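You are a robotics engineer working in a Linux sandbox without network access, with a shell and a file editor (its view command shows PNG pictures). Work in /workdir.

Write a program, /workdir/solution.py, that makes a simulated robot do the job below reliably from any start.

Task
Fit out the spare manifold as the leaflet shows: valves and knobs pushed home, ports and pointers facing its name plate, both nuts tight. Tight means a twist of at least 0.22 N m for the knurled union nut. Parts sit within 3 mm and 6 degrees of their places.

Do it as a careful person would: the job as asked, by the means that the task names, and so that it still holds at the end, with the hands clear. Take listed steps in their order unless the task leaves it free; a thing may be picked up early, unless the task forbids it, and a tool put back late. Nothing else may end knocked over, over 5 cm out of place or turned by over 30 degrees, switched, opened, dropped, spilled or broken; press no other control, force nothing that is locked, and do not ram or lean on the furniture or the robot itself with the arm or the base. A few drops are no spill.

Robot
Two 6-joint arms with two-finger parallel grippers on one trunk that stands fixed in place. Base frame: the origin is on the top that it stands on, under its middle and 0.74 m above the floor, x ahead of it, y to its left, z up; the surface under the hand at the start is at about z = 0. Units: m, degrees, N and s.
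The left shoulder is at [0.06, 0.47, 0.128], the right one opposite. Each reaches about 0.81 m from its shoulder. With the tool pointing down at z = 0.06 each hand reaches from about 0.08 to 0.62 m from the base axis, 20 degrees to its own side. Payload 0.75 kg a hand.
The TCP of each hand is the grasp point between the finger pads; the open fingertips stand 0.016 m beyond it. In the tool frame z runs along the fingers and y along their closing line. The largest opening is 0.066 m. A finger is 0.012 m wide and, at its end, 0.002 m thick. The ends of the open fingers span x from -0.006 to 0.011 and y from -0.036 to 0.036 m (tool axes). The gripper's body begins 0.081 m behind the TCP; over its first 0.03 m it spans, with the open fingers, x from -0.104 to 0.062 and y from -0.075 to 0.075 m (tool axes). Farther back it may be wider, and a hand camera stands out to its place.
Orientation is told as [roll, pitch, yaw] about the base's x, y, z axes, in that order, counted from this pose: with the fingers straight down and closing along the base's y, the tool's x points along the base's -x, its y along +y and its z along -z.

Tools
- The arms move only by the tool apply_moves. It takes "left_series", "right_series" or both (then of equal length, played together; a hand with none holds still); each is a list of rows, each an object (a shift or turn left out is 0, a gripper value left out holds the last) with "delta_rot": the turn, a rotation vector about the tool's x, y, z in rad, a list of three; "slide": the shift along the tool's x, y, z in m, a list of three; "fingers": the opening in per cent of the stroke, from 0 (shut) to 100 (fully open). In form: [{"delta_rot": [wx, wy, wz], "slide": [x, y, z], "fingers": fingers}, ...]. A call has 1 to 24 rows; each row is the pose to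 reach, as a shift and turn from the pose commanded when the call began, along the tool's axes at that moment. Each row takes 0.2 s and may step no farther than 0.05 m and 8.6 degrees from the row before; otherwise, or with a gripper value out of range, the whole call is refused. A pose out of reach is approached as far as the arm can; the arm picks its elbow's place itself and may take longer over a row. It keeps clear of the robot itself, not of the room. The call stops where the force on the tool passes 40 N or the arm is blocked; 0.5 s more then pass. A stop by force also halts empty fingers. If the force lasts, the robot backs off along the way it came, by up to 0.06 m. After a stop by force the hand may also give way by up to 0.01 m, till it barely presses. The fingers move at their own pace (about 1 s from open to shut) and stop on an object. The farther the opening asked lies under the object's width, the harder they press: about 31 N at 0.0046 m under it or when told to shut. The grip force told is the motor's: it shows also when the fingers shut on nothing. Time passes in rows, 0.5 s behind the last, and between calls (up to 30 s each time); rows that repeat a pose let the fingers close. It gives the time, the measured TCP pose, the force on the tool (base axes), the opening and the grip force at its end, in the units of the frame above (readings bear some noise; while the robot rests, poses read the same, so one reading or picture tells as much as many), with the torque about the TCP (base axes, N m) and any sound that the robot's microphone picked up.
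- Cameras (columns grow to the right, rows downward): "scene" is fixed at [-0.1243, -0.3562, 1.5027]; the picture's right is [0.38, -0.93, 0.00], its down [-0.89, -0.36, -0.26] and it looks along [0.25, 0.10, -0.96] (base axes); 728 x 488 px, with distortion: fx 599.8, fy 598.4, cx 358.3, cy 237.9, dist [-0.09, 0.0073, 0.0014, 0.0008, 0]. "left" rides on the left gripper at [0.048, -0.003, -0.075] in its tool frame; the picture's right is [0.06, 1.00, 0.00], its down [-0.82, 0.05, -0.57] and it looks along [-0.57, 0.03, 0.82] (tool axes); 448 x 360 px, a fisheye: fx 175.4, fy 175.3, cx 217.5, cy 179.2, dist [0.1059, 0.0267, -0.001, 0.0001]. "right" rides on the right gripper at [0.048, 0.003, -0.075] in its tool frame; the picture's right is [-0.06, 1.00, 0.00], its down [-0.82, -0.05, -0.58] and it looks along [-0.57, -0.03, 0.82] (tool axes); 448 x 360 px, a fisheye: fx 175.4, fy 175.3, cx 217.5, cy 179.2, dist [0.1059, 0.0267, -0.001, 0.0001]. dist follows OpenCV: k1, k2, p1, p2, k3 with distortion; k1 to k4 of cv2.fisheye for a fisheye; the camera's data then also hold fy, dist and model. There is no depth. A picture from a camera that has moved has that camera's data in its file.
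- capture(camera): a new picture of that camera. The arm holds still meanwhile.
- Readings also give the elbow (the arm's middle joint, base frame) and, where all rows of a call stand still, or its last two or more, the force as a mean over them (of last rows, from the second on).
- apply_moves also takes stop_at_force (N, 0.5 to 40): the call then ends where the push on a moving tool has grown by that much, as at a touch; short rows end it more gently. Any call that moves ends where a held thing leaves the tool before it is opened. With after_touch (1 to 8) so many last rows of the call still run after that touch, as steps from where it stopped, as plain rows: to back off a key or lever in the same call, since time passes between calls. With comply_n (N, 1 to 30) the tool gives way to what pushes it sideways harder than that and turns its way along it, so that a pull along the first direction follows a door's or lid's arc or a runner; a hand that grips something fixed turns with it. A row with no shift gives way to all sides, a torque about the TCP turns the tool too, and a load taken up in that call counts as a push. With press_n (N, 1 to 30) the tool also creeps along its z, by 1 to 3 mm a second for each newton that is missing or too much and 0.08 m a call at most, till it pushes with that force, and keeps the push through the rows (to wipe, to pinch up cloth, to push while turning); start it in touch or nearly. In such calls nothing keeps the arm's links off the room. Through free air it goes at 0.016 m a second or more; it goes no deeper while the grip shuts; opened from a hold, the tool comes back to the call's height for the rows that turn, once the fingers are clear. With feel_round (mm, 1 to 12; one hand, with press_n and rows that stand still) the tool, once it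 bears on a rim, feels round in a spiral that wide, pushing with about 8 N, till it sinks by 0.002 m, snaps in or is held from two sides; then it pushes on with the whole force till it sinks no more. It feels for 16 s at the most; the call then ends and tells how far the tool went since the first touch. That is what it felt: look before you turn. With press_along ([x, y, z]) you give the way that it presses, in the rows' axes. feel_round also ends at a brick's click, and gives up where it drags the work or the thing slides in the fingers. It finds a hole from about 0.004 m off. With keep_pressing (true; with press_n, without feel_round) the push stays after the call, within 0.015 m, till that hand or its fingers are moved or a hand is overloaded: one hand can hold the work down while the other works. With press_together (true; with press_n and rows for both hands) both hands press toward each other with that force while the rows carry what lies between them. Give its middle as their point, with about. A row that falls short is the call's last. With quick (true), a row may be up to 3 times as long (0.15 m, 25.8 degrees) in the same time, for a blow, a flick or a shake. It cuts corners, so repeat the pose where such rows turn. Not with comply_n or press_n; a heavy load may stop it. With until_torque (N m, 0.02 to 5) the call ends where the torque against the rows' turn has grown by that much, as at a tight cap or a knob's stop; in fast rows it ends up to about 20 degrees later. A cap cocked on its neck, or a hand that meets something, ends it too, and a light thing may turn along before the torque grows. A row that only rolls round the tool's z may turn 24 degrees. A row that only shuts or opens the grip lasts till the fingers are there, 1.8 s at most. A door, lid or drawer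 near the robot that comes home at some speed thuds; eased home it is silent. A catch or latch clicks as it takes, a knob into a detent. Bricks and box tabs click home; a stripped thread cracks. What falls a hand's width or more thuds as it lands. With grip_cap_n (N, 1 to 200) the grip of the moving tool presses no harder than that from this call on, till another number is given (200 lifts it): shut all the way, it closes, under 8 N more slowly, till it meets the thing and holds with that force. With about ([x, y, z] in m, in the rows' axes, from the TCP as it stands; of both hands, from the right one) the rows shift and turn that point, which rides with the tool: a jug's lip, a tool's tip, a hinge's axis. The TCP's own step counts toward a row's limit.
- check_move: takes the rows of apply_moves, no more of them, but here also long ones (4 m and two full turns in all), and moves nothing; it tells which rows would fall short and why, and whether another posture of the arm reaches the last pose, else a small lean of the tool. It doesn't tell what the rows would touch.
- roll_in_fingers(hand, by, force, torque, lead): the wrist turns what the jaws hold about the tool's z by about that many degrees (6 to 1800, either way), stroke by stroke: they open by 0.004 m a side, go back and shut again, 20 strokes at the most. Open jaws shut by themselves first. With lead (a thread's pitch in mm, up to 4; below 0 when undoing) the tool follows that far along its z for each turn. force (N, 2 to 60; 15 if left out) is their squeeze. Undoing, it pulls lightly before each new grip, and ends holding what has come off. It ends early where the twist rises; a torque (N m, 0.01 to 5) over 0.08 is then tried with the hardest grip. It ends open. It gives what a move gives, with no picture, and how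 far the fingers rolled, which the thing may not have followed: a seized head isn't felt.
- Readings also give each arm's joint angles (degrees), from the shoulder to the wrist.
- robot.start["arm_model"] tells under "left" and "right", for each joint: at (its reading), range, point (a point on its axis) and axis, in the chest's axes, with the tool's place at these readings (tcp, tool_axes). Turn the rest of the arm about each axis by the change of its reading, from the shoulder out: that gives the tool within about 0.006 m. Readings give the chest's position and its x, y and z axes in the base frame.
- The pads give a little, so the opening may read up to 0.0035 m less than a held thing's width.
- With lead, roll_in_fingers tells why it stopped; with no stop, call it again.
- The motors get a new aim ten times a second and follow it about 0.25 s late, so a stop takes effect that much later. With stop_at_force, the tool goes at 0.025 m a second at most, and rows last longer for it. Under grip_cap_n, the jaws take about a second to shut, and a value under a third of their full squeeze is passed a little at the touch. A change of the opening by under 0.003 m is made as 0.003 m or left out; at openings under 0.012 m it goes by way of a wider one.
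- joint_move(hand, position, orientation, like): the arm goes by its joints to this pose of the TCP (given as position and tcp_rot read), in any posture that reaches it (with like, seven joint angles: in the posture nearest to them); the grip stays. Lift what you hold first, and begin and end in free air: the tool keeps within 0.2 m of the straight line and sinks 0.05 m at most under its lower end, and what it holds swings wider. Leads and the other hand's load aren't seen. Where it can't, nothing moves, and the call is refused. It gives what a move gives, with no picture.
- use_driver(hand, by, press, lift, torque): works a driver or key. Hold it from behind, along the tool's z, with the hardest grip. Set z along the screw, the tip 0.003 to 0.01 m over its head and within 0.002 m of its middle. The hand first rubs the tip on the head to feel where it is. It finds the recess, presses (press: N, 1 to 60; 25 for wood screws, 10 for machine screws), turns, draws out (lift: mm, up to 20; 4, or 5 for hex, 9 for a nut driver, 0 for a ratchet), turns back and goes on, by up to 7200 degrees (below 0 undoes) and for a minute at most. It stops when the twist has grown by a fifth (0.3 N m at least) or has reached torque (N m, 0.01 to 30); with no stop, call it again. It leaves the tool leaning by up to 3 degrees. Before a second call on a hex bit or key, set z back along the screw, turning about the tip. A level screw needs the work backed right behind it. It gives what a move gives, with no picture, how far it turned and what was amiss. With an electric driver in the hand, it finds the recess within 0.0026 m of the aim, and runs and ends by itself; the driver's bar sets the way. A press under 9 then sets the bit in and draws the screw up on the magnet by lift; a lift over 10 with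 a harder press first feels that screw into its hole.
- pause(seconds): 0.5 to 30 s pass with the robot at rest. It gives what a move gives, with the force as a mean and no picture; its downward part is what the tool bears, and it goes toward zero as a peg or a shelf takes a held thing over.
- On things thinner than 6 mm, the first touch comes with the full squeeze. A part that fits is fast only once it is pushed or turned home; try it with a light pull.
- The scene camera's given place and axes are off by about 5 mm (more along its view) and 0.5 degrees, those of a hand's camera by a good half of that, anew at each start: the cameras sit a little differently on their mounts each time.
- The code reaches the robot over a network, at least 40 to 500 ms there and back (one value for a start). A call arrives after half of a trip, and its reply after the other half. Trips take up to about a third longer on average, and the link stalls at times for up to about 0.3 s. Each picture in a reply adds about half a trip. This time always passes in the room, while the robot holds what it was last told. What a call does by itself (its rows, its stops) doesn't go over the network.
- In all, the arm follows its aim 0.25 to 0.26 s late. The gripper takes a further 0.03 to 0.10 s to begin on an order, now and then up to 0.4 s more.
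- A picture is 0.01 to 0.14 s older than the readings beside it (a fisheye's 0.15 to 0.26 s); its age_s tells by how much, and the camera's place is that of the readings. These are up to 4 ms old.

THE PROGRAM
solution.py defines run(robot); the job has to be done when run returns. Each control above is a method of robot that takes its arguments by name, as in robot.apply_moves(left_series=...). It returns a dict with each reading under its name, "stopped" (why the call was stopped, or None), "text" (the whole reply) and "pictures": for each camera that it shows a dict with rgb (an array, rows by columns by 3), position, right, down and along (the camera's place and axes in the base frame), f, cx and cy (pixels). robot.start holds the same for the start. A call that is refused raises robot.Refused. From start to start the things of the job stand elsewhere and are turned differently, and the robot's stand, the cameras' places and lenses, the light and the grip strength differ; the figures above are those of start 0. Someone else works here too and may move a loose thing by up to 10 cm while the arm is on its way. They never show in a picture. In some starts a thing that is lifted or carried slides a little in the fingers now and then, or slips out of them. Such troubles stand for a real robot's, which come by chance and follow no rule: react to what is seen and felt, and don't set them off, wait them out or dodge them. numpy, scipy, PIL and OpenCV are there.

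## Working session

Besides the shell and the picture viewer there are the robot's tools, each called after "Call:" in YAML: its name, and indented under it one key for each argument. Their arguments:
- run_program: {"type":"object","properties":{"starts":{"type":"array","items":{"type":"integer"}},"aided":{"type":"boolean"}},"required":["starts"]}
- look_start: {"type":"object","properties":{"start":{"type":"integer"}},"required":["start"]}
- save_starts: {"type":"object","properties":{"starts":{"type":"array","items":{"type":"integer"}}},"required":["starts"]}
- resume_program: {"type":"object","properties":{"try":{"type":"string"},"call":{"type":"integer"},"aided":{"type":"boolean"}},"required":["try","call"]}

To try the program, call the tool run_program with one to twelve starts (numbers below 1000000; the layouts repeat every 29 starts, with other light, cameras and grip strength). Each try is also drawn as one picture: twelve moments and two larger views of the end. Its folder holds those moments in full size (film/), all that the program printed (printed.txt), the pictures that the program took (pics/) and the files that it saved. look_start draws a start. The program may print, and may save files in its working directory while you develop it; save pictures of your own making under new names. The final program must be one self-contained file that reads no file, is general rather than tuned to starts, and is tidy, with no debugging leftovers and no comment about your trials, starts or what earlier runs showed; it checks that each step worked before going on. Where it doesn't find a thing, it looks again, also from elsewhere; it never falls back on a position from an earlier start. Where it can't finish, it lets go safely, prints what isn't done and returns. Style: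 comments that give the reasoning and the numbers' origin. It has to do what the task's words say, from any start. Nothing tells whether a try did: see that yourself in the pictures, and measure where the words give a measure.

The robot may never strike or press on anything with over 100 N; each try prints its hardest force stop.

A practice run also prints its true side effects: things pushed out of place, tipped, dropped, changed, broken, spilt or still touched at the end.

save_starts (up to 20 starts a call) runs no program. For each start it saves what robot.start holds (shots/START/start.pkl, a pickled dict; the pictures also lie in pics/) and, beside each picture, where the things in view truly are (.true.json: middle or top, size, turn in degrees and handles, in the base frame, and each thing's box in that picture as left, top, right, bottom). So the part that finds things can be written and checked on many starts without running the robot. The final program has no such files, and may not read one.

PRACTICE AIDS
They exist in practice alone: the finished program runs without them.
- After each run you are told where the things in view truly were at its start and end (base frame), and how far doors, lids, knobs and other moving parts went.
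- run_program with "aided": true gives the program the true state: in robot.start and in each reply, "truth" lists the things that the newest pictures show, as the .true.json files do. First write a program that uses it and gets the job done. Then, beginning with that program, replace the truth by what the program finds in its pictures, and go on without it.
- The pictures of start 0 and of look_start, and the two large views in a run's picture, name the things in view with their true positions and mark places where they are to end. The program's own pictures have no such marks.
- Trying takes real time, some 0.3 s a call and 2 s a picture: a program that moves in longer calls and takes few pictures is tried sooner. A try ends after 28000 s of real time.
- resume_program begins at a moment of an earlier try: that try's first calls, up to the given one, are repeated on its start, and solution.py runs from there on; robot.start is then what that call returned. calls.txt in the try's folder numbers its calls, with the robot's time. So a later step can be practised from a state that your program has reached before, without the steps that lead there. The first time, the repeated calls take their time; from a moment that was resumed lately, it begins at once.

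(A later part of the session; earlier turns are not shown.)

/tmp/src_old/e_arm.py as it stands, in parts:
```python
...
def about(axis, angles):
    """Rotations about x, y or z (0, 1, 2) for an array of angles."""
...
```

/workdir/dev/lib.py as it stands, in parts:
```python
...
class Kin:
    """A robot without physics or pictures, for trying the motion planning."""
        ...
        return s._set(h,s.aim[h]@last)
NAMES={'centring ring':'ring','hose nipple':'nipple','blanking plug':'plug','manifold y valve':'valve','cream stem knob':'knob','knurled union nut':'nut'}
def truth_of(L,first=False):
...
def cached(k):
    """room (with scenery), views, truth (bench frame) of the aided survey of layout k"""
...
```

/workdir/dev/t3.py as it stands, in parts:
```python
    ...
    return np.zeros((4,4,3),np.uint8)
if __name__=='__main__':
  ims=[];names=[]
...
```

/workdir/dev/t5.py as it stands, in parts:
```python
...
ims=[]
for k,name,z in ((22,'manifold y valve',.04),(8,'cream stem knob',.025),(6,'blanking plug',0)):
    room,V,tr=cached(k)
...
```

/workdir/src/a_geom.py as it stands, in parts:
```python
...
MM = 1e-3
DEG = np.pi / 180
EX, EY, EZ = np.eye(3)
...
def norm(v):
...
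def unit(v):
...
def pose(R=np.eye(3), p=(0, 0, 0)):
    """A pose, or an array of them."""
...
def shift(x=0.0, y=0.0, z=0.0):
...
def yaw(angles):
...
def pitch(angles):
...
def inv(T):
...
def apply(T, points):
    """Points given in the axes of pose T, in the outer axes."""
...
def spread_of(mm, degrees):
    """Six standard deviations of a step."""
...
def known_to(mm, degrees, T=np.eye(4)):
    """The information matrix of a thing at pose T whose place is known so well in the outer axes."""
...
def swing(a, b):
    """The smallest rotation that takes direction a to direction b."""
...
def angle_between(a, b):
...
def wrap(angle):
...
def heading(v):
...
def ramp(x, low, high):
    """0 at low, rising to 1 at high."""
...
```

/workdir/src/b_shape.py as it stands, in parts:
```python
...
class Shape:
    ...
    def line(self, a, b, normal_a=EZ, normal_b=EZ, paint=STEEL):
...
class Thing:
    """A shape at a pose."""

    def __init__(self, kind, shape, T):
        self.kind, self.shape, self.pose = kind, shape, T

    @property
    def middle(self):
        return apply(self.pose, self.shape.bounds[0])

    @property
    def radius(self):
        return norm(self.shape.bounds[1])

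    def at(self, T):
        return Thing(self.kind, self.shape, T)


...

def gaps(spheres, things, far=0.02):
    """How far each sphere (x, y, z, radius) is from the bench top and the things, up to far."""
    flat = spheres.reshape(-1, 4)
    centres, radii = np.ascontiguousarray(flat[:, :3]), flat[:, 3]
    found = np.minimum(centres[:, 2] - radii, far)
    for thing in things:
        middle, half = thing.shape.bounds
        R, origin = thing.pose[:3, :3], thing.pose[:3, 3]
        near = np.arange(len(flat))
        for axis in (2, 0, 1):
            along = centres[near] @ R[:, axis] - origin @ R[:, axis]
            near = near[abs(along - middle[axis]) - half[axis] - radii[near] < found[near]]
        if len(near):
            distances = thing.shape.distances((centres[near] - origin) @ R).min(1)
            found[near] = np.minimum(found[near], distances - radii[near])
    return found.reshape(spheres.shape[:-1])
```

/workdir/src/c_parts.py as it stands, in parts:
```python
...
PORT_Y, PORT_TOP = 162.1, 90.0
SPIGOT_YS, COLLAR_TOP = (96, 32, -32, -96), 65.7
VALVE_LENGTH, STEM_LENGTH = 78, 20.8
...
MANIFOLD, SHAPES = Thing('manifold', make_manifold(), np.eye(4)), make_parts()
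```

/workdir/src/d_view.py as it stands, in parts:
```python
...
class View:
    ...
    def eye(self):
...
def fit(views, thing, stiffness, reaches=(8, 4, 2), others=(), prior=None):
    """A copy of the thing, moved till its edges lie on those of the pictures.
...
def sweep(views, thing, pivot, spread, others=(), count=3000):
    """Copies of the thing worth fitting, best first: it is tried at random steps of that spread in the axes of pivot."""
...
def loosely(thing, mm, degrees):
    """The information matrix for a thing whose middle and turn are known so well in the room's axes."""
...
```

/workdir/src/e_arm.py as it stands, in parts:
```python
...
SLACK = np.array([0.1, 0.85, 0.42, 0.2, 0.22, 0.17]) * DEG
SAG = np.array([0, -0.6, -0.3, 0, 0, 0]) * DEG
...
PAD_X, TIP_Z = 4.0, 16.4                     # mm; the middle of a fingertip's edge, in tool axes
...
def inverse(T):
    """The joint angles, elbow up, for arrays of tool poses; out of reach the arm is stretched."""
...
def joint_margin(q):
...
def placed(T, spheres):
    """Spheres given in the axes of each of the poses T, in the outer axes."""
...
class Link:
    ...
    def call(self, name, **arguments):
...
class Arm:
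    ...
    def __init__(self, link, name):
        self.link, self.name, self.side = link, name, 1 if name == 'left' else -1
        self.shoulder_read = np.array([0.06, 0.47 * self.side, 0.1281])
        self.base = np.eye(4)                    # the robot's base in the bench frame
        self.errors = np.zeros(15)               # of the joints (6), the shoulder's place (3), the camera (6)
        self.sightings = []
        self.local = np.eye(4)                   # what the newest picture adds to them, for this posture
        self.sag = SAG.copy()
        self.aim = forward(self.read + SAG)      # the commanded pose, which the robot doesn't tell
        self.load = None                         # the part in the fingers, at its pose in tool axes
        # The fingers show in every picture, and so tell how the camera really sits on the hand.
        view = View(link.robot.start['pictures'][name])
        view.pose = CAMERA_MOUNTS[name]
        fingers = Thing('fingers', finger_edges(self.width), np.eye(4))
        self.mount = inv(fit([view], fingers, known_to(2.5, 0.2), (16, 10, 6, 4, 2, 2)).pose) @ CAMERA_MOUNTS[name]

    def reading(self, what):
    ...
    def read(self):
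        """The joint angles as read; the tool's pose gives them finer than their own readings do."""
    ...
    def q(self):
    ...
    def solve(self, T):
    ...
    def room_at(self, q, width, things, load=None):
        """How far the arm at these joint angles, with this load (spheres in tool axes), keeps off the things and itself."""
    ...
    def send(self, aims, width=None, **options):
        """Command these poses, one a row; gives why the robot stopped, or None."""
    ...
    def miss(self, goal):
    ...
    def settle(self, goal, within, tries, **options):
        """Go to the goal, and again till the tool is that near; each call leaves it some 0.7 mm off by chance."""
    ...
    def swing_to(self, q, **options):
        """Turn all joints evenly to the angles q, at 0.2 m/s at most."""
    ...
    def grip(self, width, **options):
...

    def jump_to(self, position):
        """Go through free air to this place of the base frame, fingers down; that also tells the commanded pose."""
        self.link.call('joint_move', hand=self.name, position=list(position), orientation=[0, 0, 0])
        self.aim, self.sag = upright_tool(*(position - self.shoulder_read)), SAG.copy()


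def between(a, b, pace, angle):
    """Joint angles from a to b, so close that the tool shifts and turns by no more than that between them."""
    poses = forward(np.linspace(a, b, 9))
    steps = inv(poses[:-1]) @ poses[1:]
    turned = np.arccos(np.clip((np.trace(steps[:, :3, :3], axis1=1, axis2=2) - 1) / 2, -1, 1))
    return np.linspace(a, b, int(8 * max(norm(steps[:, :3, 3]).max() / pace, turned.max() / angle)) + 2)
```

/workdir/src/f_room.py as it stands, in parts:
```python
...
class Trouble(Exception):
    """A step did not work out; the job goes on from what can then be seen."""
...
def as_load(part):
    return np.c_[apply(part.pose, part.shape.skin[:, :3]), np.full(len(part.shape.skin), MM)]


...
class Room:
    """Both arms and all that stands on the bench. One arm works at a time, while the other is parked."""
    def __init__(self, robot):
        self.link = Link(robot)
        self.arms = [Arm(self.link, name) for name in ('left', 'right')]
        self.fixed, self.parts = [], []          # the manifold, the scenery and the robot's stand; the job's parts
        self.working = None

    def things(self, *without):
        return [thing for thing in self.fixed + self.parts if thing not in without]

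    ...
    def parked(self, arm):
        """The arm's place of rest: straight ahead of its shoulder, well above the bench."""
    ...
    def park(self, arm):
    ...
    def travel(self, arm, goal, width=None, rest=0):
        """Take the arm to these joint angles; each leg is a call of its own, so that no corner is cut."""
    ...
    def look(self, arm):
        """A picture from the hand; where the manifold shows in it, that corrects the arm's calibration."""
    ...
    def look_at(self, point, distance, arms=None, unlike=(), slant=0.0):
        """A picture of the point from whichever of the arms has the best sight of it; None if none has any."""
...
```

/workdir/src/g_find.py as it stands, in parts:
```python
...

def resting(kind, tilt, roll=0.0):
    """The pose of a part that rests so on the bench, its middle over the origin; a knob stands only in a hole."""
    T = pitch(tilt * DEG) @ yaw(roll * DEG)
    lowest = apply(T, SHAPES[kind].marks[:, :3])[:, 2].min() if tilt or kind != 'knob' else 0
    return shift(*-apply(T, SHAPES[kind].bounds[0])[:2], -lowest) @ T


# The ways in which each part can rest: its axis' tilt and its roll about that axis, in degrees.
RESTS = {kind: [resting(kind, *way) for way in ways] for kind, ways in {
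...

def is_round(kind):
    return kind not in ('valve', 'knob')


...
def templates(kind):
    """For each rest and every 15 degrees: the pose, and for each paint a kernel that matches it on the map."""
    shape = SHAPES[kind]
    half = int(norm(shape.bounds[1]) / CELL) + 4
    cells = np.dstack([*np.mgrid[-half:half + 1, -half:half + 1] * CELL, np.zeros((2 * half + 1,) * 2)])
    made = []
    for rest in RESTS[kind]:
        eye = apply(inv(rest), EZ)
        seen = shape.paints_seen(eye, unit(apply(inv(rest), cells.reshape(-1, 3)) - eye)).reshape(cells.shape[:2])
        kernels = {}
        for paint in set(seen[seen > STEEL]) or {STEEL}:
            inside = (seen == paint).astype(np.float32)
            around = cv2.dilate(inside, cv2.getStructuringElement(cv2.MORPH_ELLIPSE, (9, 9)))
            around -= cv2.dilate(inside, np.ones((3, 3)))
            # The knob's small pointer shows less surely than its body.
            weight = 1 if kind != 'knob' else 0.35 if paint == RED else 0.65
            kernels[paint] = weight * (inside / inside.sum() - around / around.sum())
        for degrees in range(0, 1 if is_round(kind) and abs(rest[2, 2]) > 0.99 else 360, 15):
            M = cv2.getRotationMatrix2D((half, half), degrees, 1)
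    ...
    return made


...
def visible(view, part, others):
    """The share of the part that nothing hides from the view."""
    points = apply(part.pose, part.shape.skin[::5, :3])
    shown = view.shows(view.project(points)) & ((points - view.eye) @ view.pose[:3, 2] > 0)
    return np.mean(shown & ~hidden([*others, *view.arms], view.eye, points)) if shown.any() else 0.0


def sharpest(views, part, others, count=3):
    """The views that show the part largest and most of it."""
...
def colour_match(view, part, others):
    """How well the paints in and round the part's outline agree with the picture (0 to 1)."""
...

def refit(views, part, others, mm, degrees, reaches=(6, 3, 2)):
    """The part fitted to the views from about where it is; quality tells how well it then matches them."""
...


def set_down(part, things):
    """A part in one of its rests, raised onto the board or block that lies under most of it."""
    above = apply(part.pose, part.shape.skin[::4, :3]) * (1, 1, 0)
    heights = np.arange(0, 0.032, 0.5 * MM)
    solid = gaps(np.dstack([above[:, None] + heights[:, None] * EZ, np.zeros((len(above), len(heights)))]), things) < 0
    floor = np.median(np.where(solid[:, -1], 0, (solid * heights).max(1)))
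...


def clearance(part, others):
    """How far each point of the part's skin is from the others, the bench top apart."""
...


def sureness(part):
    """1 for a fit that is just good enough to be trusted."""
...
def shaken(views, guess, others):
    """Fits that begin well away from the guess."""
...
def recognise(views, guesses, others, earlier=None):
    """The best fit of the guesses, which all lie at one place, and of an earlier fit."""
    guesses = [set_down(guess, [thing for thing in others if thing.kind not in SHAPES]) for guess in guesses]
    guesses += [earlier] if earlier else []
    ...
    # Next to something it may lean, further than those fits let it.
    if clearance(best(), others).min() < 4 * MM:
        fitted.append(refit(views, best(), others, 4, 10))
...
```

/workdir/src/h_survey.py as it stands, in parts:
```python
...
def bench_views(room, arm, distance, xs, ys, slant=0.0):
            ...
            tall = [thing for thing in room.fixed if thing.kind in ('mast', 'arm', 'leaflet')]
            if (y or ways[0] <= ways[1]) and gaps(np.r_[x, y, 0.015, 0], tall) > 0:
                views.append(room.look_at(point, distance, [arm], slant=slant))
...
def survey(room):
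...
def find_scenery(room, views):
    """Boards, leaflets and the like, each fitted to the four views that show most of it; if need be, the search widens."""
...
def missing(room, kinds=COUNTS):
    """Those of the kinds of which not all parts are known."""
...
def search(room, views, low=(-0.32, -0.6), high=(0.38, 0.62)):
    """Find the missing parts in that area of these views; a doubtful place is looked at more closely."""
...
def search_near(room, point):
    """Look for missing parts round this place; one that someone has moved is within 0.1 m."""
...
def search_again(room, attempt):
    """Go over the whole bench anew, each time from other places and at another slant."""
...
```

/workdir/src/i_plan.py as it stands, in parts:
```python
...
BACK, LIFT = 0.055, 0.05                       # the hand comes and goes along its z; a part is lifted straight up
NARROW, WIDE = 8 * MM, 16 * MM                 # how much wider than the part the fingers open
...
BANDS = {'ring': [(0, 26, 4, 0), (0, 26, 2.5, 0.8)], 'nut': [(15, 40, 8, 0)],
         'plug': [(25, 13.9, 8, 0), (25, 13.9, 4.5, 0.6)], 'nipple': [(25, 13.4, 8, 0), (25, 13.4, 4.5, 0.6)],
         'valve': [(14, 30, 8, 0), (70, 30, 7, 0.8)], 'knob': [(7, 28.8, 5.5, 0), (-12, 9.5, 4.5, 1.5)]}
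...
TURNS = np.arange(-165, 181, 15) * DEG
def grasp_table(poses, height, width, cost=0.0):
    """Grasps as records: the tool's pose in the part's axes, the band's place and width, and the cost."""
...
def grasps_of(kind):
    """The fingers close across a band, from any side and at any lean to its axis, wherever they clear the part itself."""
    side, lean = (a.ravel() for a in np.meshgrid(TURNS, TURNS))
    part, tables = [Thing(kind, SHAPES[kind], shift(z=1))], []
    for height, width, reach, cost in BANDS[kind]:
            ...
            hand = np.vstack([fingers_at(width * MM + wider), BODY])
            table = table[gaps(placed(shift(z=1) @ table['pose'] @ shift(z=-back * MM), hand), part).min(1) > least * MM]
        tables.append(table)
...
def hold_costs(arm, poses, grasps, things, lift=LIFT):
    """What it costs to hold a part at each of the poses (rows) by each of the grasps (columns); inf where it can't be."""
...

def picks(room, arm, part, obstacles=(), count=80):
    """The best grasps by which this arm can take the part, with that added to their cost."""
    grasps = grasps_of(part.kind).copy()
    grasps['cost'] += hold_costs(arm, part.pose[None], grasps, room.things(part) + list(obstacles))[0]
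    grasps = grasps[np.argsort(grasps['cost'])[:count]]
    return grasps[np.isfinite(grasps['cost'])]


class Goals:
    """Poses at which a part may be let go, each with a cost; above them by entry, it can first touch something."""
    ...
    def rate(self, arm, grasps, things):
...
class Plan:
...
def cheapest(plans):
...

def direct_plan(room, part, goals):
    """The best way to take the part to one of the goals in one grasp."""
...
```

```bash
cd /workdir && python - <<'EOF'
s=open('src/b_shape.py').read()
a=s.index("def gaps(")
s=s[:a]+s[a:].replace('''def gaps(spheres, things, far=0.02):
    """How far each sphere (x, y, z, radius) is from the bench top and the things, up to far."""
    flat = spheres.reshape(-1, 4)
    centres, radii = np.ascontiguousarray(flat[:, :3]), flat[:, 3]
    found = np.minimum(centres[:, 2] - radii, far)
''','''def gaps(spheres, things, bench=True):
    """How far each point, or sphere (x, y, z, radius), is from the things and the bench top, up to 20 mm."""
    flat = spheres.reshape(-1, spheres.shape[-1])
    centres, radii = np.ascontiguousarray(flat[:, :3]), flat[:, 3:].sum(1)
    found = np.minimum(centres[:, 2] - radii if bench else np.ones(len(flat)), 20 * MM)
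''')
s=s.replace('''    def at(self, T):''','''    @property
    def skin(self):
        return apply(self.pose, self.shape.skin[:, :3])

    def at(self, T):''')
open('src/b_shape.py','w').write(s)
s=open('src/g_find.py').read()
s=s.replace("apply(part.pose, part.shape.skin[:, :3])","part.skin").replace("apply(part.pose, part.shape.skin[::5, :3])","part.skin[::5]").replace("apply(part.pose, part.shape.skin[::4, :3])","part.skin[::4]")
a=s.index("def clearance("); b=s.index("def sureness(")
s=s[:a]+s[b:]
s=s.replace("clearance(best(), others).min()","gaps(best().skin, others, bench=False).min()").replace("clearance(part, others)","gaps(part.skin, others, bench=False)")
s=s.replace("gaps(np.dstack([above[:, None] + heights[:, None] * EZ, np.zeros((len(above), len(heights)))]), things)","gaps(above[:, None] + heights[:, None] * EZ, things)")
a=s.index("# The ways in which each part can rest"); b=s.index("def is_round(")
s=s[:a]+'''# The ways in which each part can rest: its axis' tilt and its roll about that axis, in degrees,
# and what it costs to put it down so, since it might roll or topple.
RESTS = {kind: [(resting(kind, tilt, roll), cost) for tilt, roll, cost in ways] for kind, ways in {
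    'ring': [(0, 0, 0)], 'plug': [(0, 0, 0), (101, 0, 1.5)], 'nipple': [(0, 0, 0), (101, 0, 1.5)],
    'nut': [(0, 0, 0), (90, 0, 3), (180, 0, np.inf)],
    'valve': [(90, 90, 0), (90, -90, 0), (0, 0, np.inf), (180, 0, np.inf)],
    'knob': [(90, 62, 0), (90, -62, 0), (180, 0, np.inf), (0, 0, np.inf)]}.items()}


'''+s[b:]
s=s.replace("for rest in RESTS[kind]:","for rest, _ in RESTS[kind]:").replace("def resting(kind, tilt, roll=0.0):","def resting(kind, tilt, roll):")
s=s.replace("def set_down(","def supported(").replace("set_down(guess","supported(guess")
open('src/g_find.py','w').write(s)
s=open('src/f_room.py').read()
s=s.replace("np.c_[apply(part.pose, part.shape.skin[:, :3]), np.full(len(part.shape.skin), MM)]","np.c_[part.skin, np.full(len(part.skin), MM)]")
s=s.replace("        self.working = None\n\n    def things","        self.working = None\n        self.random = np.random.default_rng(0)\n\n    def things")
open('src/f_room.py','w').write(s)
s=open('src/h_survey.py').read()
s=s.replace("np.r_[x, y, 0.015, 0]","point + 0.015 * EZ")
open('src/h_survey.py','w').write(s)

s=open('src/i_plan.py').read()
s=s.replace("Thing(kind, SHAPES[kind], shift(z=1))","Thing(kind, SHAPES[kind], np.eye(4))").replace("gaps(placed(shift(z=1) @ table['pose'] @ shift(z=-back * MM), hand), part)","gaps(placed(table['pose'] @ shift(z=-back * MM), hand), part, bench=False)")
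a=s.index("def direct_plan(")
s=s[:a]+'''def direct_plan(room, holds, goals, things):
    """The best way to one of the goals; holds lists the arms, each with the grasps that it could have."""
    plans = []
    for arm, grasps in holds:
        costs = goals.rate(arm, grasps, things).min(0, initial=np.inf)
        if len(costs):
            plans.append(Plan(costs.min() + 0.3 * (arm is not room.working), arm, grasps[costs.argmin()], goals))
    return cheapest(plans)


def free_places(room, kind, things, count=300):
    """Random places on the bare bench where such a part could be put down; half of them lie where both hands reach."""
    ways = [way for way in RESTS[kind] if np.isfinite(way[1])]
    poses, costs = (np.array(column) for column in zip(*(ways[i] for i in room.random.integers(len(ways), size=4 * count))))
    x, y, turned = room.random.uniform((-0.24, -0.42, -np.pi), (0.2, 0.42, np.pi), (4 * count, 3)).T
    y[::2] = y[::2] / 3 + room.arms[0].base[1, 3]
    poses = shift(x, y) @ yaw(turned) @ poses
    outline = placed(poses, SHAPES[kind].skin[::3, :3])[..., :3] * (1, 1, 0)
    spare = np.minimum(*(gaps(outline + z * EZ, things, bench=False).min(1) for z in (3 * MM, 30 * MM)))
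    free = np.flatnonzero(spare > 10 * MM)[:count]
    return Goals(poses[free], costs[free] + ramp(spare[free], 20 * MM, 10 * MM), 3 * MM)


def staging_plan(room, kind, holds, goals, things):
    """The best way to put a part down so that it can be taken on to the goals, by either hand and a new grasp."""
    places = free_places(room, kind, things)
    there = np.min([places.rate(arm, grasps, things).min(1, initial=np.inf) for arm, grasps in holds], 0)
    shoulder = min((arm.shoulder[:3, 3] for arm in room.arms), key=lambda at: norm(at - goals.poses[0, :3, 3]))
    too_far = 20 * np.maximum(norm(places.poses[:, :3, 3] - shoulder) - 0.52, 0)
    best = np.argsort(there + too_far)[:min(np.isfinite(there).sum(), 40)]
    onward = [15 + too_far[best]]                # where no grasp leads on, it has at least come nearer
    for arm in room.arms:
        take = hold_costs(arm, places.poses[best], grasps_of(kind), things)
        used = np.flatnonzero(np.isfinite(take).any(0))
        onward.append((take[:, used] + goals.rate(arm, grasps_of(kind)[used], things).min(0)).min(1, initial=np.inf))
    # Each further grasp is one more chance of a slip.
    return direct_plan(room, holds, Goals(places.poses[best], places.costs[best] + np.min(onward, 0) + 2, places.entry), things)


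def plan_for(room, kind, holds, goals, things):
    plan = direct_plan(room, holds, goals, things)
    return plan if plan.cost < 6 else cheapest([plan, staging_plan(room, kind, holds, goals, things)])
'''
s=s.replace('''def picks(room, arm, part, obstacles=(), count=80):
    """The best grasps by which this arm can take the part, with that added to their cost."""
    grasps = grasps_of(part.kind).copy()
    grasps['cost'] += hold_costs(arm, part.pose[None], grasps, room.things(part) + list(obstacles))[0]
    grasps = grasps[np.argsort(grasps['cost'])[:count]]
    return grasps[np.isfinite(grasps['cost'])]
''','''def holds_of(room, part, things):
    """Each arm with the best grasps by which it can take the part, the taking added to their cost."""
    holds = []
    for arm in room.arms:
        grasps = grasps_of(part.kind).copy()
        grasps['cost'] += hold_costs(arm, part.pose[None], grasps, things)[0]
        grasps = grasps[np.argsort(grasps['cost'])[:80]]
        holds.append((arm, grasps[np.isfinite(grasps['cost'])]))
    return holds
''')
open('src/i_plan.py','w').write(s)
EOF
cat > src/j_hand.py <<'EOF'
# ---------------------------------------------------------------------------------------------
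# Handling a part: taking it, seeing how it sits in the fingers, and setting it down.
# ---------------------------------------------------------------------------------------------

HOVER = 12 * MM                                # a carried part stops this far above its first touch
# Where a part catches on a rim, it is tried again so far to the side (mm).
OFFSETS = [(0, 0), (0, 0), (1.4, 0), (-1.4, 0), (0, 1.4), (0, -1.4)]


def lose(room, part):
    """The part isn't where it was thought to be: look for it round there."""
    room.parts.remove(part)
    search_near(room, part.middle)
    raise Trouble(f'a {part.kind} was not where it had been seen')


def review(room, view, part):
    """Someone may have moved a part: see that those round this one are still there."""
    for other in room.parts[:]:
        if other is not part and other.middle[2] < 0.06 and norm(other.middle - part.middle) < 0.15:
            others = room.things(other)
            if visible(view, other, others) > 0.9 and sureness(refit([view], other, others, 3, 5)) < 0.45:
                lose(room, other)


def inspect(room, part, unlike=()):
    """Look at a loose part closely, and take over how it really lies."""
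    view = room.look_at(part.middle, 0.17, unlike=unlike, slant=25 * DEG)
    if view is None:
        return []
    views, others = [view, *unlike], room.things(part)
    seen = recognise(views, [], others, part)
    if sureness(seen) < 1 and not unlike:
        return inspect(room, part, views)
    if sureness(seen) < 0.7:
        lose(room, part)
    part.pose = seen.pose
    review(room, view, part)
    return views


def opening_for(arm, tool, width, things):
    """The widest opening round a part of that width that leaves the fingers as much room as a narrow one."""
    openings = width + np.linspace(WIDE, NARROW, 5)
    spare = arm.room_at(arm.solve(tool @ shift(z=-np.array([0.004, 0.015, 0.03]))), openings[:, None], things).min(1)
    return openings[np.argmax(spare >= min(spare[-1], 5 * MM) - 0.2 * MM)]


def close_in(arm, tool, back):
    """From so far back along its z, bring the tool to that pose; where something is in the way, back out."""
    arm.settle(tool @ shift(z=-back), 0.8 * MM, 3)
    arm.settle(tool, 1.2 * MM, 2, pace=8 * MM, free=False)
    if arm.miss(tool) > 3.5 * MM:
        arm.line(tool @ shift(z=-BACK))
        raise Trouble('the fingers met something')


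def let_go(arm, opening):
    arm.grip(opening)
    arm.line(arm.tool @ shift(z=-BACK), pace=12 * MM, rest=1, free=False)


def take(room, arm, part, grasp, views):
    """Grip the part and lift it. The last look, along the fingers, leaves little of the arm's errors between hand and part."""
    others = room.things(part)
    opening = opening_for(arm, part.pose @ grasp['pose'], grasp['width'], others)
    room.travel(arm, arm.solve(part.pose @ grasp['pose'] @ shift(z=-BACK)), opening, rest=1)
    view = room.look(arm)
    seen = refit([view], refit([view, *views], part, others, 2, 5), others, 1.5, 2)
    if sureness(seen) < 0.6:
        lose(room, part)
    part.pose, tool = seen.pose, seen.pose @ grasp['pose']
    if arm.room_at(arm.solve(tool), opening, others) < 0.5 * MM:      # keep the fingertips off what it lies on
        tool = tool @ shift(z=-1.5 * MM)
    close_in(arm, tool, 0.032)
    arm.grip(0)
    if not -7 * MM < arm.width - grasp['width'] < 4 * MM:            # the pads give by up to 3.5 mm
        let_go(arm, max(opening, arm.width + NARROW))
        raise Trouble(f'the fingers did not close on the {part.kind} as planned')
    room.parts.remove(part)
    arm.load, arm.grasp = part, grasp
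    part.pose = inv(arm.tool) @ part.pose
    arm.line(shift(z=LIFT) @ arm.tool, pace=10 * MM, rest=1, free=False)
    measure_load(room, arm)


def check_load(arm):
    if arm.width < arm.grasp['width'] / 2:
        kind, arm.load = arm.load.kind, None
        raise Trouble(f'a {kind} slipped out of the fingers')


def measure_load(room, arm):
    """See how the part sits in the fingers; gives that as a grasp."""
    check_load(arm)
    view, load = room.look(arm), arm.load
    # The pads centre the band and set the axis square to the closing line; it may slide and pivot between them.
    band, axis = apply(load.pose, arm.grasp['height'] * EZ), unit(load.pose[:3, 2] * (1, 0, 1))
    pads = arm.tool @ pose(np.c_[np.cross(EY, axis), EY, axis], band * (1, 0, 1))
    guess = load.at(arm.tool @ shift(*band * (1, 0, 1)) @ pose(swing(load.pose[:3, 2], axis)) @ shift(*-band) @ load.pose)

    def fitted(start, mm, degrees):
        stiffness = known_to((mm, 0.3, mm), (1.5, degrees, 2 * degrees), inv(pads) @ guess.pose)
        return rated([view], fit([view], start, stiffness, (10, 6, 3, 2), room.things(), guess.pose), room.things())

    seen = fitted(guess, 2, 3)
    if sureness(seen) < 0.9:
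        tries = sweep([view], guess, pads, spread_of((5, 0.3, 5), (1, 15, 15)), room.things())[:3]
        seen = max([seen] + [fitted(start, 6, 15) for start in tries], key=lambda part: part.quality * (1 + 0.15 * (part is seen)))
    load.pose = inv(arm.tool) @ seen.pose
    return grasp_table(inv(load.pose)[None], arm.grasp['height'], arm.grasp['width'])


def sink(arm, tool, entry):
    """Lower the tool to that pose in short steps; it presses with 0.7 N for each mm that it is held up."""
    for height in np.append(np.arange(entry - 5 * MM, 2 * MM, -7 * MM), -0.5 * MM):
        if arm.line(shift(z=height) @ tool, pace=4 * MM, free=False) or arm.tool[2, 3] - tool[2, 3] > height + 3.5 * MM:
            return False
    return True


def put(room, arm, goals):
    """Set the held part down at the best of the goals and let go; gives it."""
    part, things = arm.load, room.things()
    grasp = grasp_table(inv(part.pose)[None], arm.grasp['height'], arm.grasp['width'])
    costs = goals.rate(arm, grasp, things)[:, 0]
    if not np.isfinite(costs).any():
        raise Trouble(f'the {part.kind} sits in the fingers so that it cannot be set down there')
    goal = goals.poses[costs.argmin()]
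    room.travel(arm, arm.solve(shift(z=goals.entry + HOVER) @ goal @ inv(part.pose)), rest=1)
    for dx, dy in OFFSETS:
        grasp = measure_load(room, arm)
        tool = shift(dx * MM, dy * MM) @ goal @ inv(part.pose)
        if arm.room_at(arm.solve(tool), arm.width, things) < -1.5 * MM or joint_margin(arm.solve(tool)) < -3 * DEG:
            raise Trouble(f'the {part.kind} has slid in the fingers')
        arm.settle(shift(z=goals.entry + 4 * MM) @ tool, 0.6 * MM, 4)
        if sink(arm, tool, goals.entry):
            break
        arm.line(shift(z=goals.entry + HOVER) @ tool, pace=8 * MM, rest=1, free=False)
    else:
        raise Trouble(f'the {part.kind} did not go down into its place')
    check_load(arm)
    arm.load, part.pose = None, goal
    room.parts.append(part)
    let_go(arm, opening_for(arm, tool, arm.grasp['width'], things))
    return part
EOF
cat > src/k_job.py <<'EOF'
# ---------------------------------------------------------------------------------------------
# The job: the leaflet's steps, each checked before the next.
# ---------------------------------------------------------------------------------------------

# Heights of a part's origin over the bench in mm: at its first touch, where it is let go, where
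# it then rests, and when it is fast. The fingertips meet the port before a ring is seated.
HEIGHTS = {'ring': (96, 94.5, 92, 92), 'nipple': (98, 94, 94, 94), 'plug': (98, 94, 94, 94), 'nut': (134, 87, 87, 80.7),
           'valve': (88.3, 72.5, 72.5, 66.2), 'knob': (165, 151, 151, 145)}
TOPS = {'valve': VALVE_LENGTH * MM, 'knob': 17.7 * MM}
PITCH = 2 * MM                                 # of the nuts' thread


class Seat:
    """A place on the manifold, and how far the work there has got."""

    def __init__(self, kind, y, name, under=None):
        self.kind, self.y, self.name, self.under = kind, y * MM, name, under
        self.entry, self.release, self.loose, self.home = np.array(HEIGHTS[kind]) * MM
        self.part, self.done, self.troubles = None, False, 0

    def pose_at(self, z, turned=0.0):
        """Ports and pointers face the name plate, at -x."""
        return shift(0, self.y, z) @ yaw(np.pi + turned)

    def turned(self):
        return 0.0 if is_round(self.kind) else wrap(heading(self.part.pose[:3, 0]) - np.pi)

    def goals(self, things):
        """The part may be set on at any turn from which it can be turned home past its neighbours."""
        poses = self.pose_at(self.release, TURNS)
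        if is_round(self.kind):
            return Goals(poses, np.zeros(len(TURNS)), self.entry - self.release)
        beside = [thing for thing in things if thing.kind == self.kind and abs(thing.pose[1, 3] - self.y) > 0.02]
        touch = TURNS[gaps(placed(poses, SHAPES[self.kind].skin[:, :3])[..., :3], beside).min(1) < 3 * MM]
        free = (TURNS > touch[touch < 0].max(initial=-9)) & (TURNS < touch[touch > 0].min(initial=9))
        return Goals(poses[free], (0.1 * abs(TURNS) + 0.5 * (TURNS != 0))[free], self.entry - self.release)


def make_seats():
    """In the leaflet's order; left and right as seen from the name plate's side."""
    rings = [Seat('ring', PORT_Y, 'left centring ring'), Seat('ring', -PORT_Y, 'right centring ring')]
    ends = [Seat('nipple', PORT_Y, 'hose nipple', rings[0]), Seat('plug', -PORT_Y, 'blanking plug', rings[1])]
    nuts = [Seat('nut', PORT_Y, 'left union nut', ends[0]), Seat('nut', -PORT_Y, 'right union nut', ends[1])]
    valves = [Seat('valve', y, f'valve {n + 1}') for n, y in enumerate(SPIGOT_YS)]
    knobs = [Seat('knob', y, f'knob {n + 1}', valves[n]) for n, y in enumerate(SPIGOT_YS)]
    return rings + ends + nuts + valves + knobs


def examine(room, seat, height):
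    """See from two sides that the seat's part stands on its axis at about that height; gives its true height."""
    part, others = seat.part, room.things(seat.part)
    views = [room.look(room.working)]
    for _ in range(2):
        view = room.look_at(part.middle, 0.15, unlike=views, slant=50 * DEG)
        views += [view] if view else []
        good = sharpest(views, part, others)
        seen = refit(good, part.at(seat.pose_at(height, seat.turned())), others, (2, 2, 4), (3, 3, 10), (10, 6, 3, 2))
        if sureness(seen) < 0.9:
            seen = max([seen, *shaken(good, seen, others)], key=lambda fitted: fitted.quality * (1 + 0.15 * (fitted is seen)))
        beside, tilt = norm(seen.pose[:2, 3] - (0, seat.y)), angle_between(seen.pose[:3, 2], EZ)
        seated = beside < 2.5 * MM and tilt < 7 * DEG and seat.home - 3 * MM < seen.pose[2, 3] < seat.loose + 2.5 * MM
        if seated and sureness(seen) > 0.6:
            part.pose = seat.pose_at(seen.pose[2, 3], heading(seen.pose[:3, 0]) - np.pi)
            return seen.pose[2, 3]
    seat.part, seat.done = None, False
    if sureness(seen) < 0.6:
        lose(room, part)
    part.pose = seen.pose
    raise Trouble(f'the {seat.name} does not sit right')


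def move(room, part, planner):
    """Look at a loose part, take it and set it down as the planner says; gives the goals that it went to."""
    views = inspect(room, part)
    things = room.things(part)
    plan = planner(holds_of(room, part, things), things)
    if np.isinf(plan.cost):
        raise Trouble(f'no hand can take the {part.kind} and set it down')
    take(room, plan.arm, part, plan.grasp, views)
    put(room, plan.arm, plan.goals)
    return plan.goals


def bring(room, seat, loose):
    """Take the handiest of the loose parts to the seat, or a stage nearer to it."""
    def cost(part):
        things = room.things(part)
        holds = holds_of(room, part, things)
        taking = min(grasps['cost'].min(initial=np.inf) for _, grasps in holds)
        # Parts are taken from the seat's own side first, which leaves the others to the seats still to come.
        return min(direct_plan(room, holds, goals, things).cost, taking + 8) - 3 * np.sign(seat.y) * part.middle[1] + part.troubles

    goals = seat.goals(room.things())
    part = min(loose, key=cost) if len(loose) > 1 else loose[0]
    part.troubles += 1
    if move(room, part, lambda holds, things: plan_for(room, seat.kind, holds, goals, things)) is goals:
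        seat.part = part
        examine(room, seat, seat.loose)
        seat.done = seat.loose == seat.home
    part.troubles -= 1


def from_above(room, seat, height, width, sides, turns, over_pads=0.0):
    """Bring a hand over the seat so that it can turn the part through these turns, gripping it from one of these sides.
    Gives the arm and the tool's pose with its fingertips at that height; its z is the seat's axis, unless over_pads shifts it."""
    grasps = grasp_table(yaw(sides) @ pitch(np.pi) @ shift(-over_pads, 0, -TIP_Z * MM), 0, width)
    poses, things = seat.pose_at(height, turns), room.things(seat.part, *seat.stack())
    costs = np.array([hold_costs(arm, poses, grasps, things).max(0) + 0.2 * (arm is not room.working) for arm in room.arms])
    if np.isinf(costs.min()):
        raise Trouble(f'no hand reaches the {seat.name} from above')
    which, side = np.unravel_index(costs.argmin(), costs.shape)
    arm, tool = room.arms[which], poses[0] @ grasps['pose'][side]
    room.travel(arm, arm.solve(tool @ shift(z=-BACK)), rest=1)
    room.look(arm)
    return arm, tool
EOF
```

```text
(no output)
```

```bash
cd /workdir && python - <<'EOF'
s=open('src/k_job.py').read()
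a=s.index("def from_above(")
s=s[:a]+'''def from_above(room, seat, height, opening, turns, sides=(0, 180, 15, -15, 165, -165), aside=0.0):
    """Bring a hand over the seat, on one of these sides of the part, so that it can follow the part through these turns.
    Gives the arm and the tool's pose with its fingertips at that height and its z on the seat's axis, or aside of it."""
    grasps = grasp_table(yaw(np.array(sides) * DEG) @ pitch(np.pi) @ shift(-aside, 0, -TIP_Z * MM), 0, opening - NARROW)
    poses, things = seat.pose_at(height, np.array(turns)), room.things(seat.part)
    costs = np.array([hold_costs(arm, poses, grasps, things).max(0) + 0.2 * (arm is not room.working) for arm in room.arms])
    if np.isinf(costs.min()):
        raise Trouble(f'no hand reaches the {seat.name} from above')
    which, side = np.unravel_index((costs + 0.02 * np.arange(len(sides))).argmin(), costs.shape)
    arm, tool = room.arms[which], poses[0] @ grasps['pose'][side]
    room.travel(arm, arm.solve(tool @ shift(z=-BACK)), opening, rest=1)
    room.look(arm)
    return arm, tool


def turn_home(room, seat):
    """Turn a valve or knob by its top till it faces the name plate."""
    height, opening = seat.part.pose[2, 3], BANDS[seat.kind][0][1] * MM + WIDE
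    arm, tool = from_above(room, seat, height + TOPS[seat.kind] - 14 * MM, opening, np.linspace(seat.turned(), 0, 19))
    close_in(arm, tool, 0.022)
    arm.grip(0)
    arm.line(arm.tool @ yaw(seat.turned()), rest=1, free=False, until_torque=0.3)
    let_go(arm, opening)
    seat.part.pose = seat.pose_at(height)
    examine(room, seat, height)


def push_home(room, seat):
    """Push with the fingertips, since a grip slides at about the force that is needed. On a valve they stand on either side of its bore."""
    top = seat.loose + TOPS[seat.kind]
    arm, tool = from_above(room, seat, top, 0.02 if seat.kind == 'valve' else 0.0, [0.0], aside=PAD_X * MM)
    arm.settle(tool @ shift(z=-5 * MM), 0.7 * MM, 4)
    arm.line(tool, free=False)
    for force in (12, 18, 24, 30):
        stopped = arm.send([arm.aim] * 9, press_n=force)
        snapped = 'snap' in str(room.link.readings.get('heard'))
        if stopped or snapped:
            break
    # The command has crept up to 45 mm below the tool, by an amount that isn't told.
    arm.send([arm.aim @ shift(z=-back) for back in np.arange(1, 7) * 0.016])
    arm.jump_to(arm.reading('position'), arm.reading('tcp_rot'))
    height = examine(room, seat, seat.home if snapped else seat.loose)
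    seat.pushed = height < seat.home + (4 if snapped else 2) * MM
    if not seat.pushed:
        raise Trouble(f'the {seat.name} did not go home')


def run_down(arm, tool, turn):
    """One stroke of the wrist with the nut in the grip; tells whether it met a rising twist."""
    for angle in np.linspace(0, STROKE, 5)[1:]:
        goal = tool @ yaw(angle) @ shift(z=PITCH * angle / (2 * np.pi))
        if arm.line(goal, turn=turn, free=False, until_torque=0.2) or arm.reading('ft_torque')[2] > 0.3:
            return True
    return False


def tighten(arm, tool):
    """A seated nut's twist rises by 0.04 N m a degree, so it is turned in small steps; gives the largest twist."""
    twists = []
    for angle in np.arange(3, 28, 3) * DEG:
        stopped = arm.line(tool @ yaw(angle), rest=1, free=False)
        twists.append(arm.reading('ft_torque')[2])
        if stopped or twists[-1] > TIGHT + 0.08:
            break
    return max(twists)


def screw_down(room, seat):
    """Turn the nut with the wrist, stroke by stroke, till it is tight."""
    opening = BANDS['nut'][0][1] * MM + 12 * MM
    arm, tool = from_above(room, seat, seat.loose + 5 * MM, opening, [0.0], TURNS / DEG)
    tool = tool @ yaw(-STROKE / 2 - arm.solve(tool)[5])
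    if arm.room_at(arm.solve(tool @ yaw(np.linspace(0, STROKE, 21))), opening, room.things(seat.part)).min() < MM:
        raise Trouble(f'the hand has no room to turn the {seat.name}')
    room.travel(arm, arm.solve(tool @ shift(z=-BACK)), rest=1)
    room.look(arm)
    close_in(arm, tool, 0.028)
    seated, twist = False, 0.0
    for stroke in range(9):
        arm.grip(0)
        if seated:
            seated, twist = False, tighten(arm, tool)
        else:
            # It seats after about three turns. The stop comes 0.25 s late, so from then on the wrist goes slowly.
            seated = run_down(arm, tool, (7.5 if stroke < 2 else 4) * DEG)
        if twist > TIGHT:
            break
        arm.grip(opening)
        arm.swing_to(arm.solve(tool), free=False)
        arm.settle(tool, 0.9 * MM, 3)
    let_go(arm, opening)
    height = examine(room, seat, seat.home)
    seat.done = twist > TIGHT and height < seat.home + 3 * MM
    if not seat.done:
        raise Trouble(f'the {seat.name} is not tight: {twist:.2f} N m')


def fasten(room, seat):
    """The next step for a part that stands at its seat."""
    if seat.kind == 'nut':
        screw_down(room, seat)
    elif abs(seat.turned()) > (4.5 if seat.pushed else 3) * DEG:
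        turn_home(room, seat)
    elif not seat.pushed:
        push_home(room, seat)
    else:
        seat.done = True


def put_aside(room, arm, seat):
    """After a trouble, put down what the hand still holds, so that it can be taken anew."""
    holds, things = [(arm, measure_load(room, arm))], room.things()
    plan = staging_plan(room, arm.load.kind, holds, seat.goals(things), things)
    if np.isinf(plan.cost):
        raise Trouble(f'there is no place to put the {arm.load.kind} down')
    put(room, arm, plan.goals)


def in_the_way(room, loose, fitted):
    """A loose part that the hands could hardly take once the fitted ones stand on the manifold, or None."""
    for part in loose:
        if norm(np.maximum(abs(part.middle[:2]) - (0, PORT_Y), 0)) < 0.13 and not part.looked_after:
            part.looked_after = True
            now, later = (taking_cost(holds_of(room, part, room.things(part) + more)) for more in ([], fitted))
            if later > max(5, now + 1.5):
                return part
    return None


def work(room, seats):
    """Always do the first step that is still open, from what is known now; each seat gets a limited number of tries."""
    fitted = [Thing(seat.kind, SHAPES[seat.kind], seat.pose_at(seat.home)) for seat in seats]
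    searches = 0
    while seat := next((s for s in seats if not s.done and s.tries < 16 and (s.under is None or s.under.done)), None):
        seat.tries += 1
        loose = [part for part in room.parts if not any(part is s.part for s in seats)]
        holding = [arm for arm in room.arms if arm.load]
        searches *= bool(missing(room))
        try:
            if holding:
                put_aside(room, holding[0], seat)
            elif missing(room) and searches < 3:
                searches += 1
                search_again(room, searches - 1)
            elif seat.part:
                fasten(room, seat)
            elif part := in_the_way(room, loose, fitted):
                move(room, part, lambda holds, things: direct_plan(room, holds, free_places(room, part.kind, things + fitted, 0.04), things))
            elif mine := [part for part in loose if part.kind == seat.kind]:
                bring(room, seat, mine)
        except Trouble as trouble:
            print(f'{seat.name}: {trouble}')
'''
s=s.replace("PITCH = 2 * MM                                 # of the nuts' thread","""PITCH, STROKE = 2 * MM, 300 * DEG              # the nuts' thread; how far the wrist turns in one grip
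TIGHT = 0.36                                   # N m: the 0.22 asked, and up to 0.14 that the wrist's friction adds to the reading""")
s=s.replace("self.part, self.done, self.troubles = None, False, 0","self.part, self.pushed, self.done, self.tries = None, False, False, 0")
s=s.replace("seat.part, seat.done = None, False","seat.part, seat.pushed, seat.done = None, False, False")
s=s.replace("""        taking = min(grasps['cost'].min(initial=np.inf) for _, grasps in holds)
""","").replace("taking + 8","taking_cost(holds) + 8")
open('src/k_job.py','w').write(s)

s=open('src/i_plan.py').read()
s=s.replace('''class Goals:''','''def taking_cost(holds):
    return min(grasps['cost'].min(initial=np.inf) for _, grasps in holds)


class Goals:''')
s=s.replace('''def free_places(room, kind, things, count=300):
    """Random places on the bare bench where such a part could be put down; half of them lie where both hands reach."""
    ways = [way for way in RESTS[kind] if np.isfinite(way[1])]
''','''def free_places(room, kind, things, off_manifold=0.0, count=300):
    """Random places on the bare bench where such a part could be put down; half of them lie where both hands reach."""
    ways = [way for way in RESTS[kind] if np.isfinite(way[1])]
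    # A part that has slid so that it fits none of its rests is lowered as it hangs.
    ways += [(grounded(arm.load.at(arm.tool @ arm.load.pose)), 8) for arm in room.arms if arm.load]
''')
s=s.replace("free = np.flatnonzero(spare > 10 * MM)[:count]","free = np.flatnonzero((spare > 10 * MM) & (abs(x) > 2.5 * off_manifold))[:count]")
open('src/i_plan.py','w').write(s)

s=open('src/g_find.py').read()
a=s.index("def resting("); b=s.index("# The ways in which")
s=s[:a]+'''def grounded(part):
    """The part's pose with its middle over the origin and its lowest point on the bench."""
    return shift(*-part.middle[:2], -apply(part.pose, part.shape.marks[:, :3])[:, 2].min()) @ part.pose


def resting(kind, tilt, roll):
    """An upright knob rests on its head, with its stem in a hole."""
    T = grounded(Thing(kind, SHAPES[kind], pitch(tilt * DEG) @ yaw(roll * DEG)))
    return shift(z=-STEM_LENGTH * MM * (kind == 'knob' and not tilt)) @ T


'''+s[b:]
a=s.index("def refit("); b=s.index("def supported(")
s=s[:a]+'''def rated(views, part, others):
    """The fitted part with its quality: how well both its edges and its paints match the views."""
    part.quality = part.share * np.mean([colour_match(view, part, others) for view in views] or [0])
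    return part


def refit(views, part, others, mm, degrees, reaches=(6, 3, 2)):
    """The part fitted to the views, from a pose that is known so well."""
    part = rated(views, fit(views, part, loosely(part, mm, degrees), reaches, others), others)
    if part.kind == 'ring' and part.pose[2, 2] < 0:            # both its sides are alike
        part.pose = part.pose @ pitch(np.pi)
    return part


'''+s[b:]
open('src/g_find.py','w').write(s)

s=open('src/b_shape.py').read()
s=s.replace("""        self.kind, self.shape, self.pose = kind, shape, T
""","""        self.kind, self.shape, self.pose = kind, shape, T
        self.troubles, self.looked_after = 0, False
""")
open('src/b_shape.py','w').write(s)

s=open('src/e_arm.py').read()
a=s.index("    def jump_to("); b=s.index("def between(")
s=s[:a]+'''    def jump_to(self, position, orientation=(0, 0, 0)):
        """Go through free air to this pose, given as it would be read; after that the commanded pose is known."""
        self.link.call('joint_move', hand=self.name, position=[float(v) for v in position], orientation=[float(v) for v in orientation])
        self.aim, self.sag = self.pose_read(position, orientation), SAG.copy()


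'''+s[b:]
a=s.index("    @property\n    def read(self):"); b=s.index("    @property\n    def q(self):")
s=s[:a]+'''    def pose_read(self, position, orientation):
        a, b, c = np.array(orientation) * DEG
        return pose(about(2, c) @ about(1, b) @ about(0, a) @ about(1, np.pi), position - self.shoulder_read)

    @property
    def read(self):
        """The joint angles as read; the tool's pose gives them finer than their own readings do."""
        return inverse(self.pose_read(self.reading('position'), self.reading('tcp_rot')))

'''+s[b:]
s=s.replace("self.load = None                         # the part in the fingers, at its pose in tool axes","self.load, self.grasp = None, None       # the part in the fingers, at its pose in tool axes, and how it was taken")
open('src/e_arm.py','w').write(s)
EOF
cat > src/l_run.py <<'EOF'
def run(robot):
    room, seats = Room(robot), make_seats()
    try:
        views = survey(room)
        find_scenery(room, views)
        search(room, views)
        del views
        work(room, seats)
        room.park(room.working)
    except (Trouble, robot.Refused) as trouble:
        print(f'Stopped: {trouble}')
    left = [seat.name for seat in seats if not seat.done]
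    print(f'Not done: {", ".join(left)}' if left else 'The manifold is fitted out.')
EOF
cat > dev/t6.py <<'EOF'
"""kinematic dry run of the job on cached layouts, vision stubbed"""
import lib
from lib import *
def parts_of(k,room,V):
    f='/workdir/cache/parts%d.pkl'%k
    if not os.path.exists(f):
        keep=lib.close_views; lib.close_views=lambda room,p,d,n:V
        search(room,V); lib.close_views=keep
        pickle.dump([(p.kind,p.pose) for p in room.parts],open(f,'wb'))
    room.parts=[Thing(n,SHAPES[n],T) for n,T in pickle.load(open(f,'rb'))]
def dry(k):
    room,V,tr=cached(k); parts_of(k,room,V); rob=room.link.robot; out=[]
    if missing(room):
        for t in tr:
            if NAMES.get(t['name'])=='nipple' and 'nipple' in missing(room): room.parts.append(Thing('nipple',SHAPES['nipple'],shift(*t['at'][:2],.004)))
    lib.SLACK[:]=0; lib.SAG[:]=0
    for a in room.arms: a.jump_to(room.parked(a))
    class FV:
        def __init__(s,arm): s.eye=(arm.tool@arm.mount)[:3,3]
    room.look=lambda arm:FV(arm)
    def refit_(views,part,*a,**k): p=part.at(part.pose); p.quality=1; return p
    lib.refit=refit_; lib.recognise=lambda v,g,o,e:refit_(v,e); lib.review=lambda *a:None; lib.sharpest=lambda v,*a:v
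    lib.measure_load=lambda room,arm:grasp_table(inv(arm.load.pose)[None],arm.grasp['height'],arm.grasp['width'])
    def take_(room,arm,part,grasp,views):
        rob.w=float(grasp['width']); G=grasp['pose']; lean=angle_between(-G[:3,2],EZ)/DEG
        out.append('%s%s(%.0f,%.0f|h%.0f l%.0f c%.1f)'%(part.kind[:2],arm.name[0].upper(),*part.middle[:2]*1e3,grasp['height']*1e3,lean,grasp['cost'])); TAKE(room,arm,part,grasp,views)
    def put_(room,arm,goals):
        g=grasp_table(inv(arm.load.pose)[None],arm.grasp['height'],arm.grasp['width']); c=(goals.rate(arm,g,room.things())[:,0]); i=c.argmin(); p=PUT(room,arm,goals)
        out[-1]+='>%.1f'%(c[i]-goals.costs[i])+('' if p.pose[2,3]>.06 else ' STAGE(%.0f,%.0f,%.1f)'%(*p.middle[:2]*1e3,goals.costs[i])); return p
    lib.take=take_; lib.put=put_
    am=Kin.apply_moves
    def moves(**o):
        r=am(rob,**o); rob.state['heard']='snap' if 'press_n' in o else None
        for h in('left','right'):
            if rob.state[h+'_width']==0: rob.state[h+'_width']=rob.w
            rob.state[h+'_ft_torque']=[0,0,.5]
        return r
    rob.apply_moves=moves
    seats=make_seats(); t=time.process_time(); lib.print=lambda s:out.append('!!'+s)
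    work(room,seats)
    return out,[s.name for s in seats if not s.done],rob,time.process_time()-t
TAKE,PUT=lib.take,lib.put
if __name__=='__main__':
    for k in map(int,sys.argv[2:]):
        saved=dict(lib.__dict__); out,left,rob,t=dry(k); lib.__dict__.update(saved)
        import re
        hard=[o for o in out if '!!' in o or 'STAGE' in o or max(float(x) for x in re.findall(r'(?:c|>)(\d+\.\d)',o))>4]
        print(k,'moves',len(out),'t %.0f calls %d cpu %.0f'%(rob.t,rob.calls,t),'LEFT' if left else '',left or '',' '.join(out if sys.argv[1]=='all' else hard[:12]),flush=True)
EOF
cd dev; export OMP_NUM_THREADS=1; time python t6.py all 0
```

```text
Traceback (most recent call last):
  File "/workdir/dev/t6.py", line 45, in <module>
    saved=dict(lib.__dict__); out,left,rob,t=dry(k); lib.__dict__.update(saved)
                                             ~~~^^^
  File "/workdir/dev/t6.py", line 40, in dry
    work(room,seats)
    ~~~~^^^^^^^^^^^^
  File "/workdir/src/k_job.py", line 250, in work
    move(room, part, lambda holds, things: direct_plan(room, holds, free_places(room, part.kind, things + fitted, 0.04), things))
    ~~~~^^^^^^^^^^^^^^^^^^^^^^^^^^^^^^^^^^^^^^^^^^^^^^^^^^^^^^^^^^^^^^^^^^^^^^^^^^^^^^^^^^^^^^^^^^^^^^^^^^^^^^^^^^^^^^^^^^^^^^^^^
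  File "/workdir/src/k_job.py", line 77, in move
    plan = planner(holds_of(room, part, things), things)
  File "/workdir/src/k_job.py", line 250, in <lambda>
    move(room, part, lambda holds, things: direct_plan(room, holds, free_places(room, part.kind, things + fitted, 0.04), things))
                                                                    ~~~~~~~~~~~^^^^^^^^^^^^^^^^^^^^^^^^^^^^^^^^^^^^^^^^
  File "/workdir/src/i_plan.py", line 113, in free_places
    outline = placed(poses, SHAPES[kind].skin[::3, :3])[..., :3] * (1, 1, 0)
              ~~~~~~^^^^^^^^^^^^^^^^^^^^^^^^^^^^^^^^^^^
  File "/workdir/src/e_arm.py", line 95, in placed
    return np.concatenate([centres, np.broadcast_to(spheres[..., 3:], centres.shape[:-1] + (1,))], -1)
                                    ~~~~~~~~~~~~~~~^^^^^^^^^^^^^^^^^^^^^^^^^^^^^^^^^^^^^^^^^^^^^
ValueError: operands could not be broadcast together with remapped shapes [original->remapped]: (23,0)  and requested shape (1200,23,1)

real	0m10.231s
user	0m10.077s
sys	0m0.100s
```

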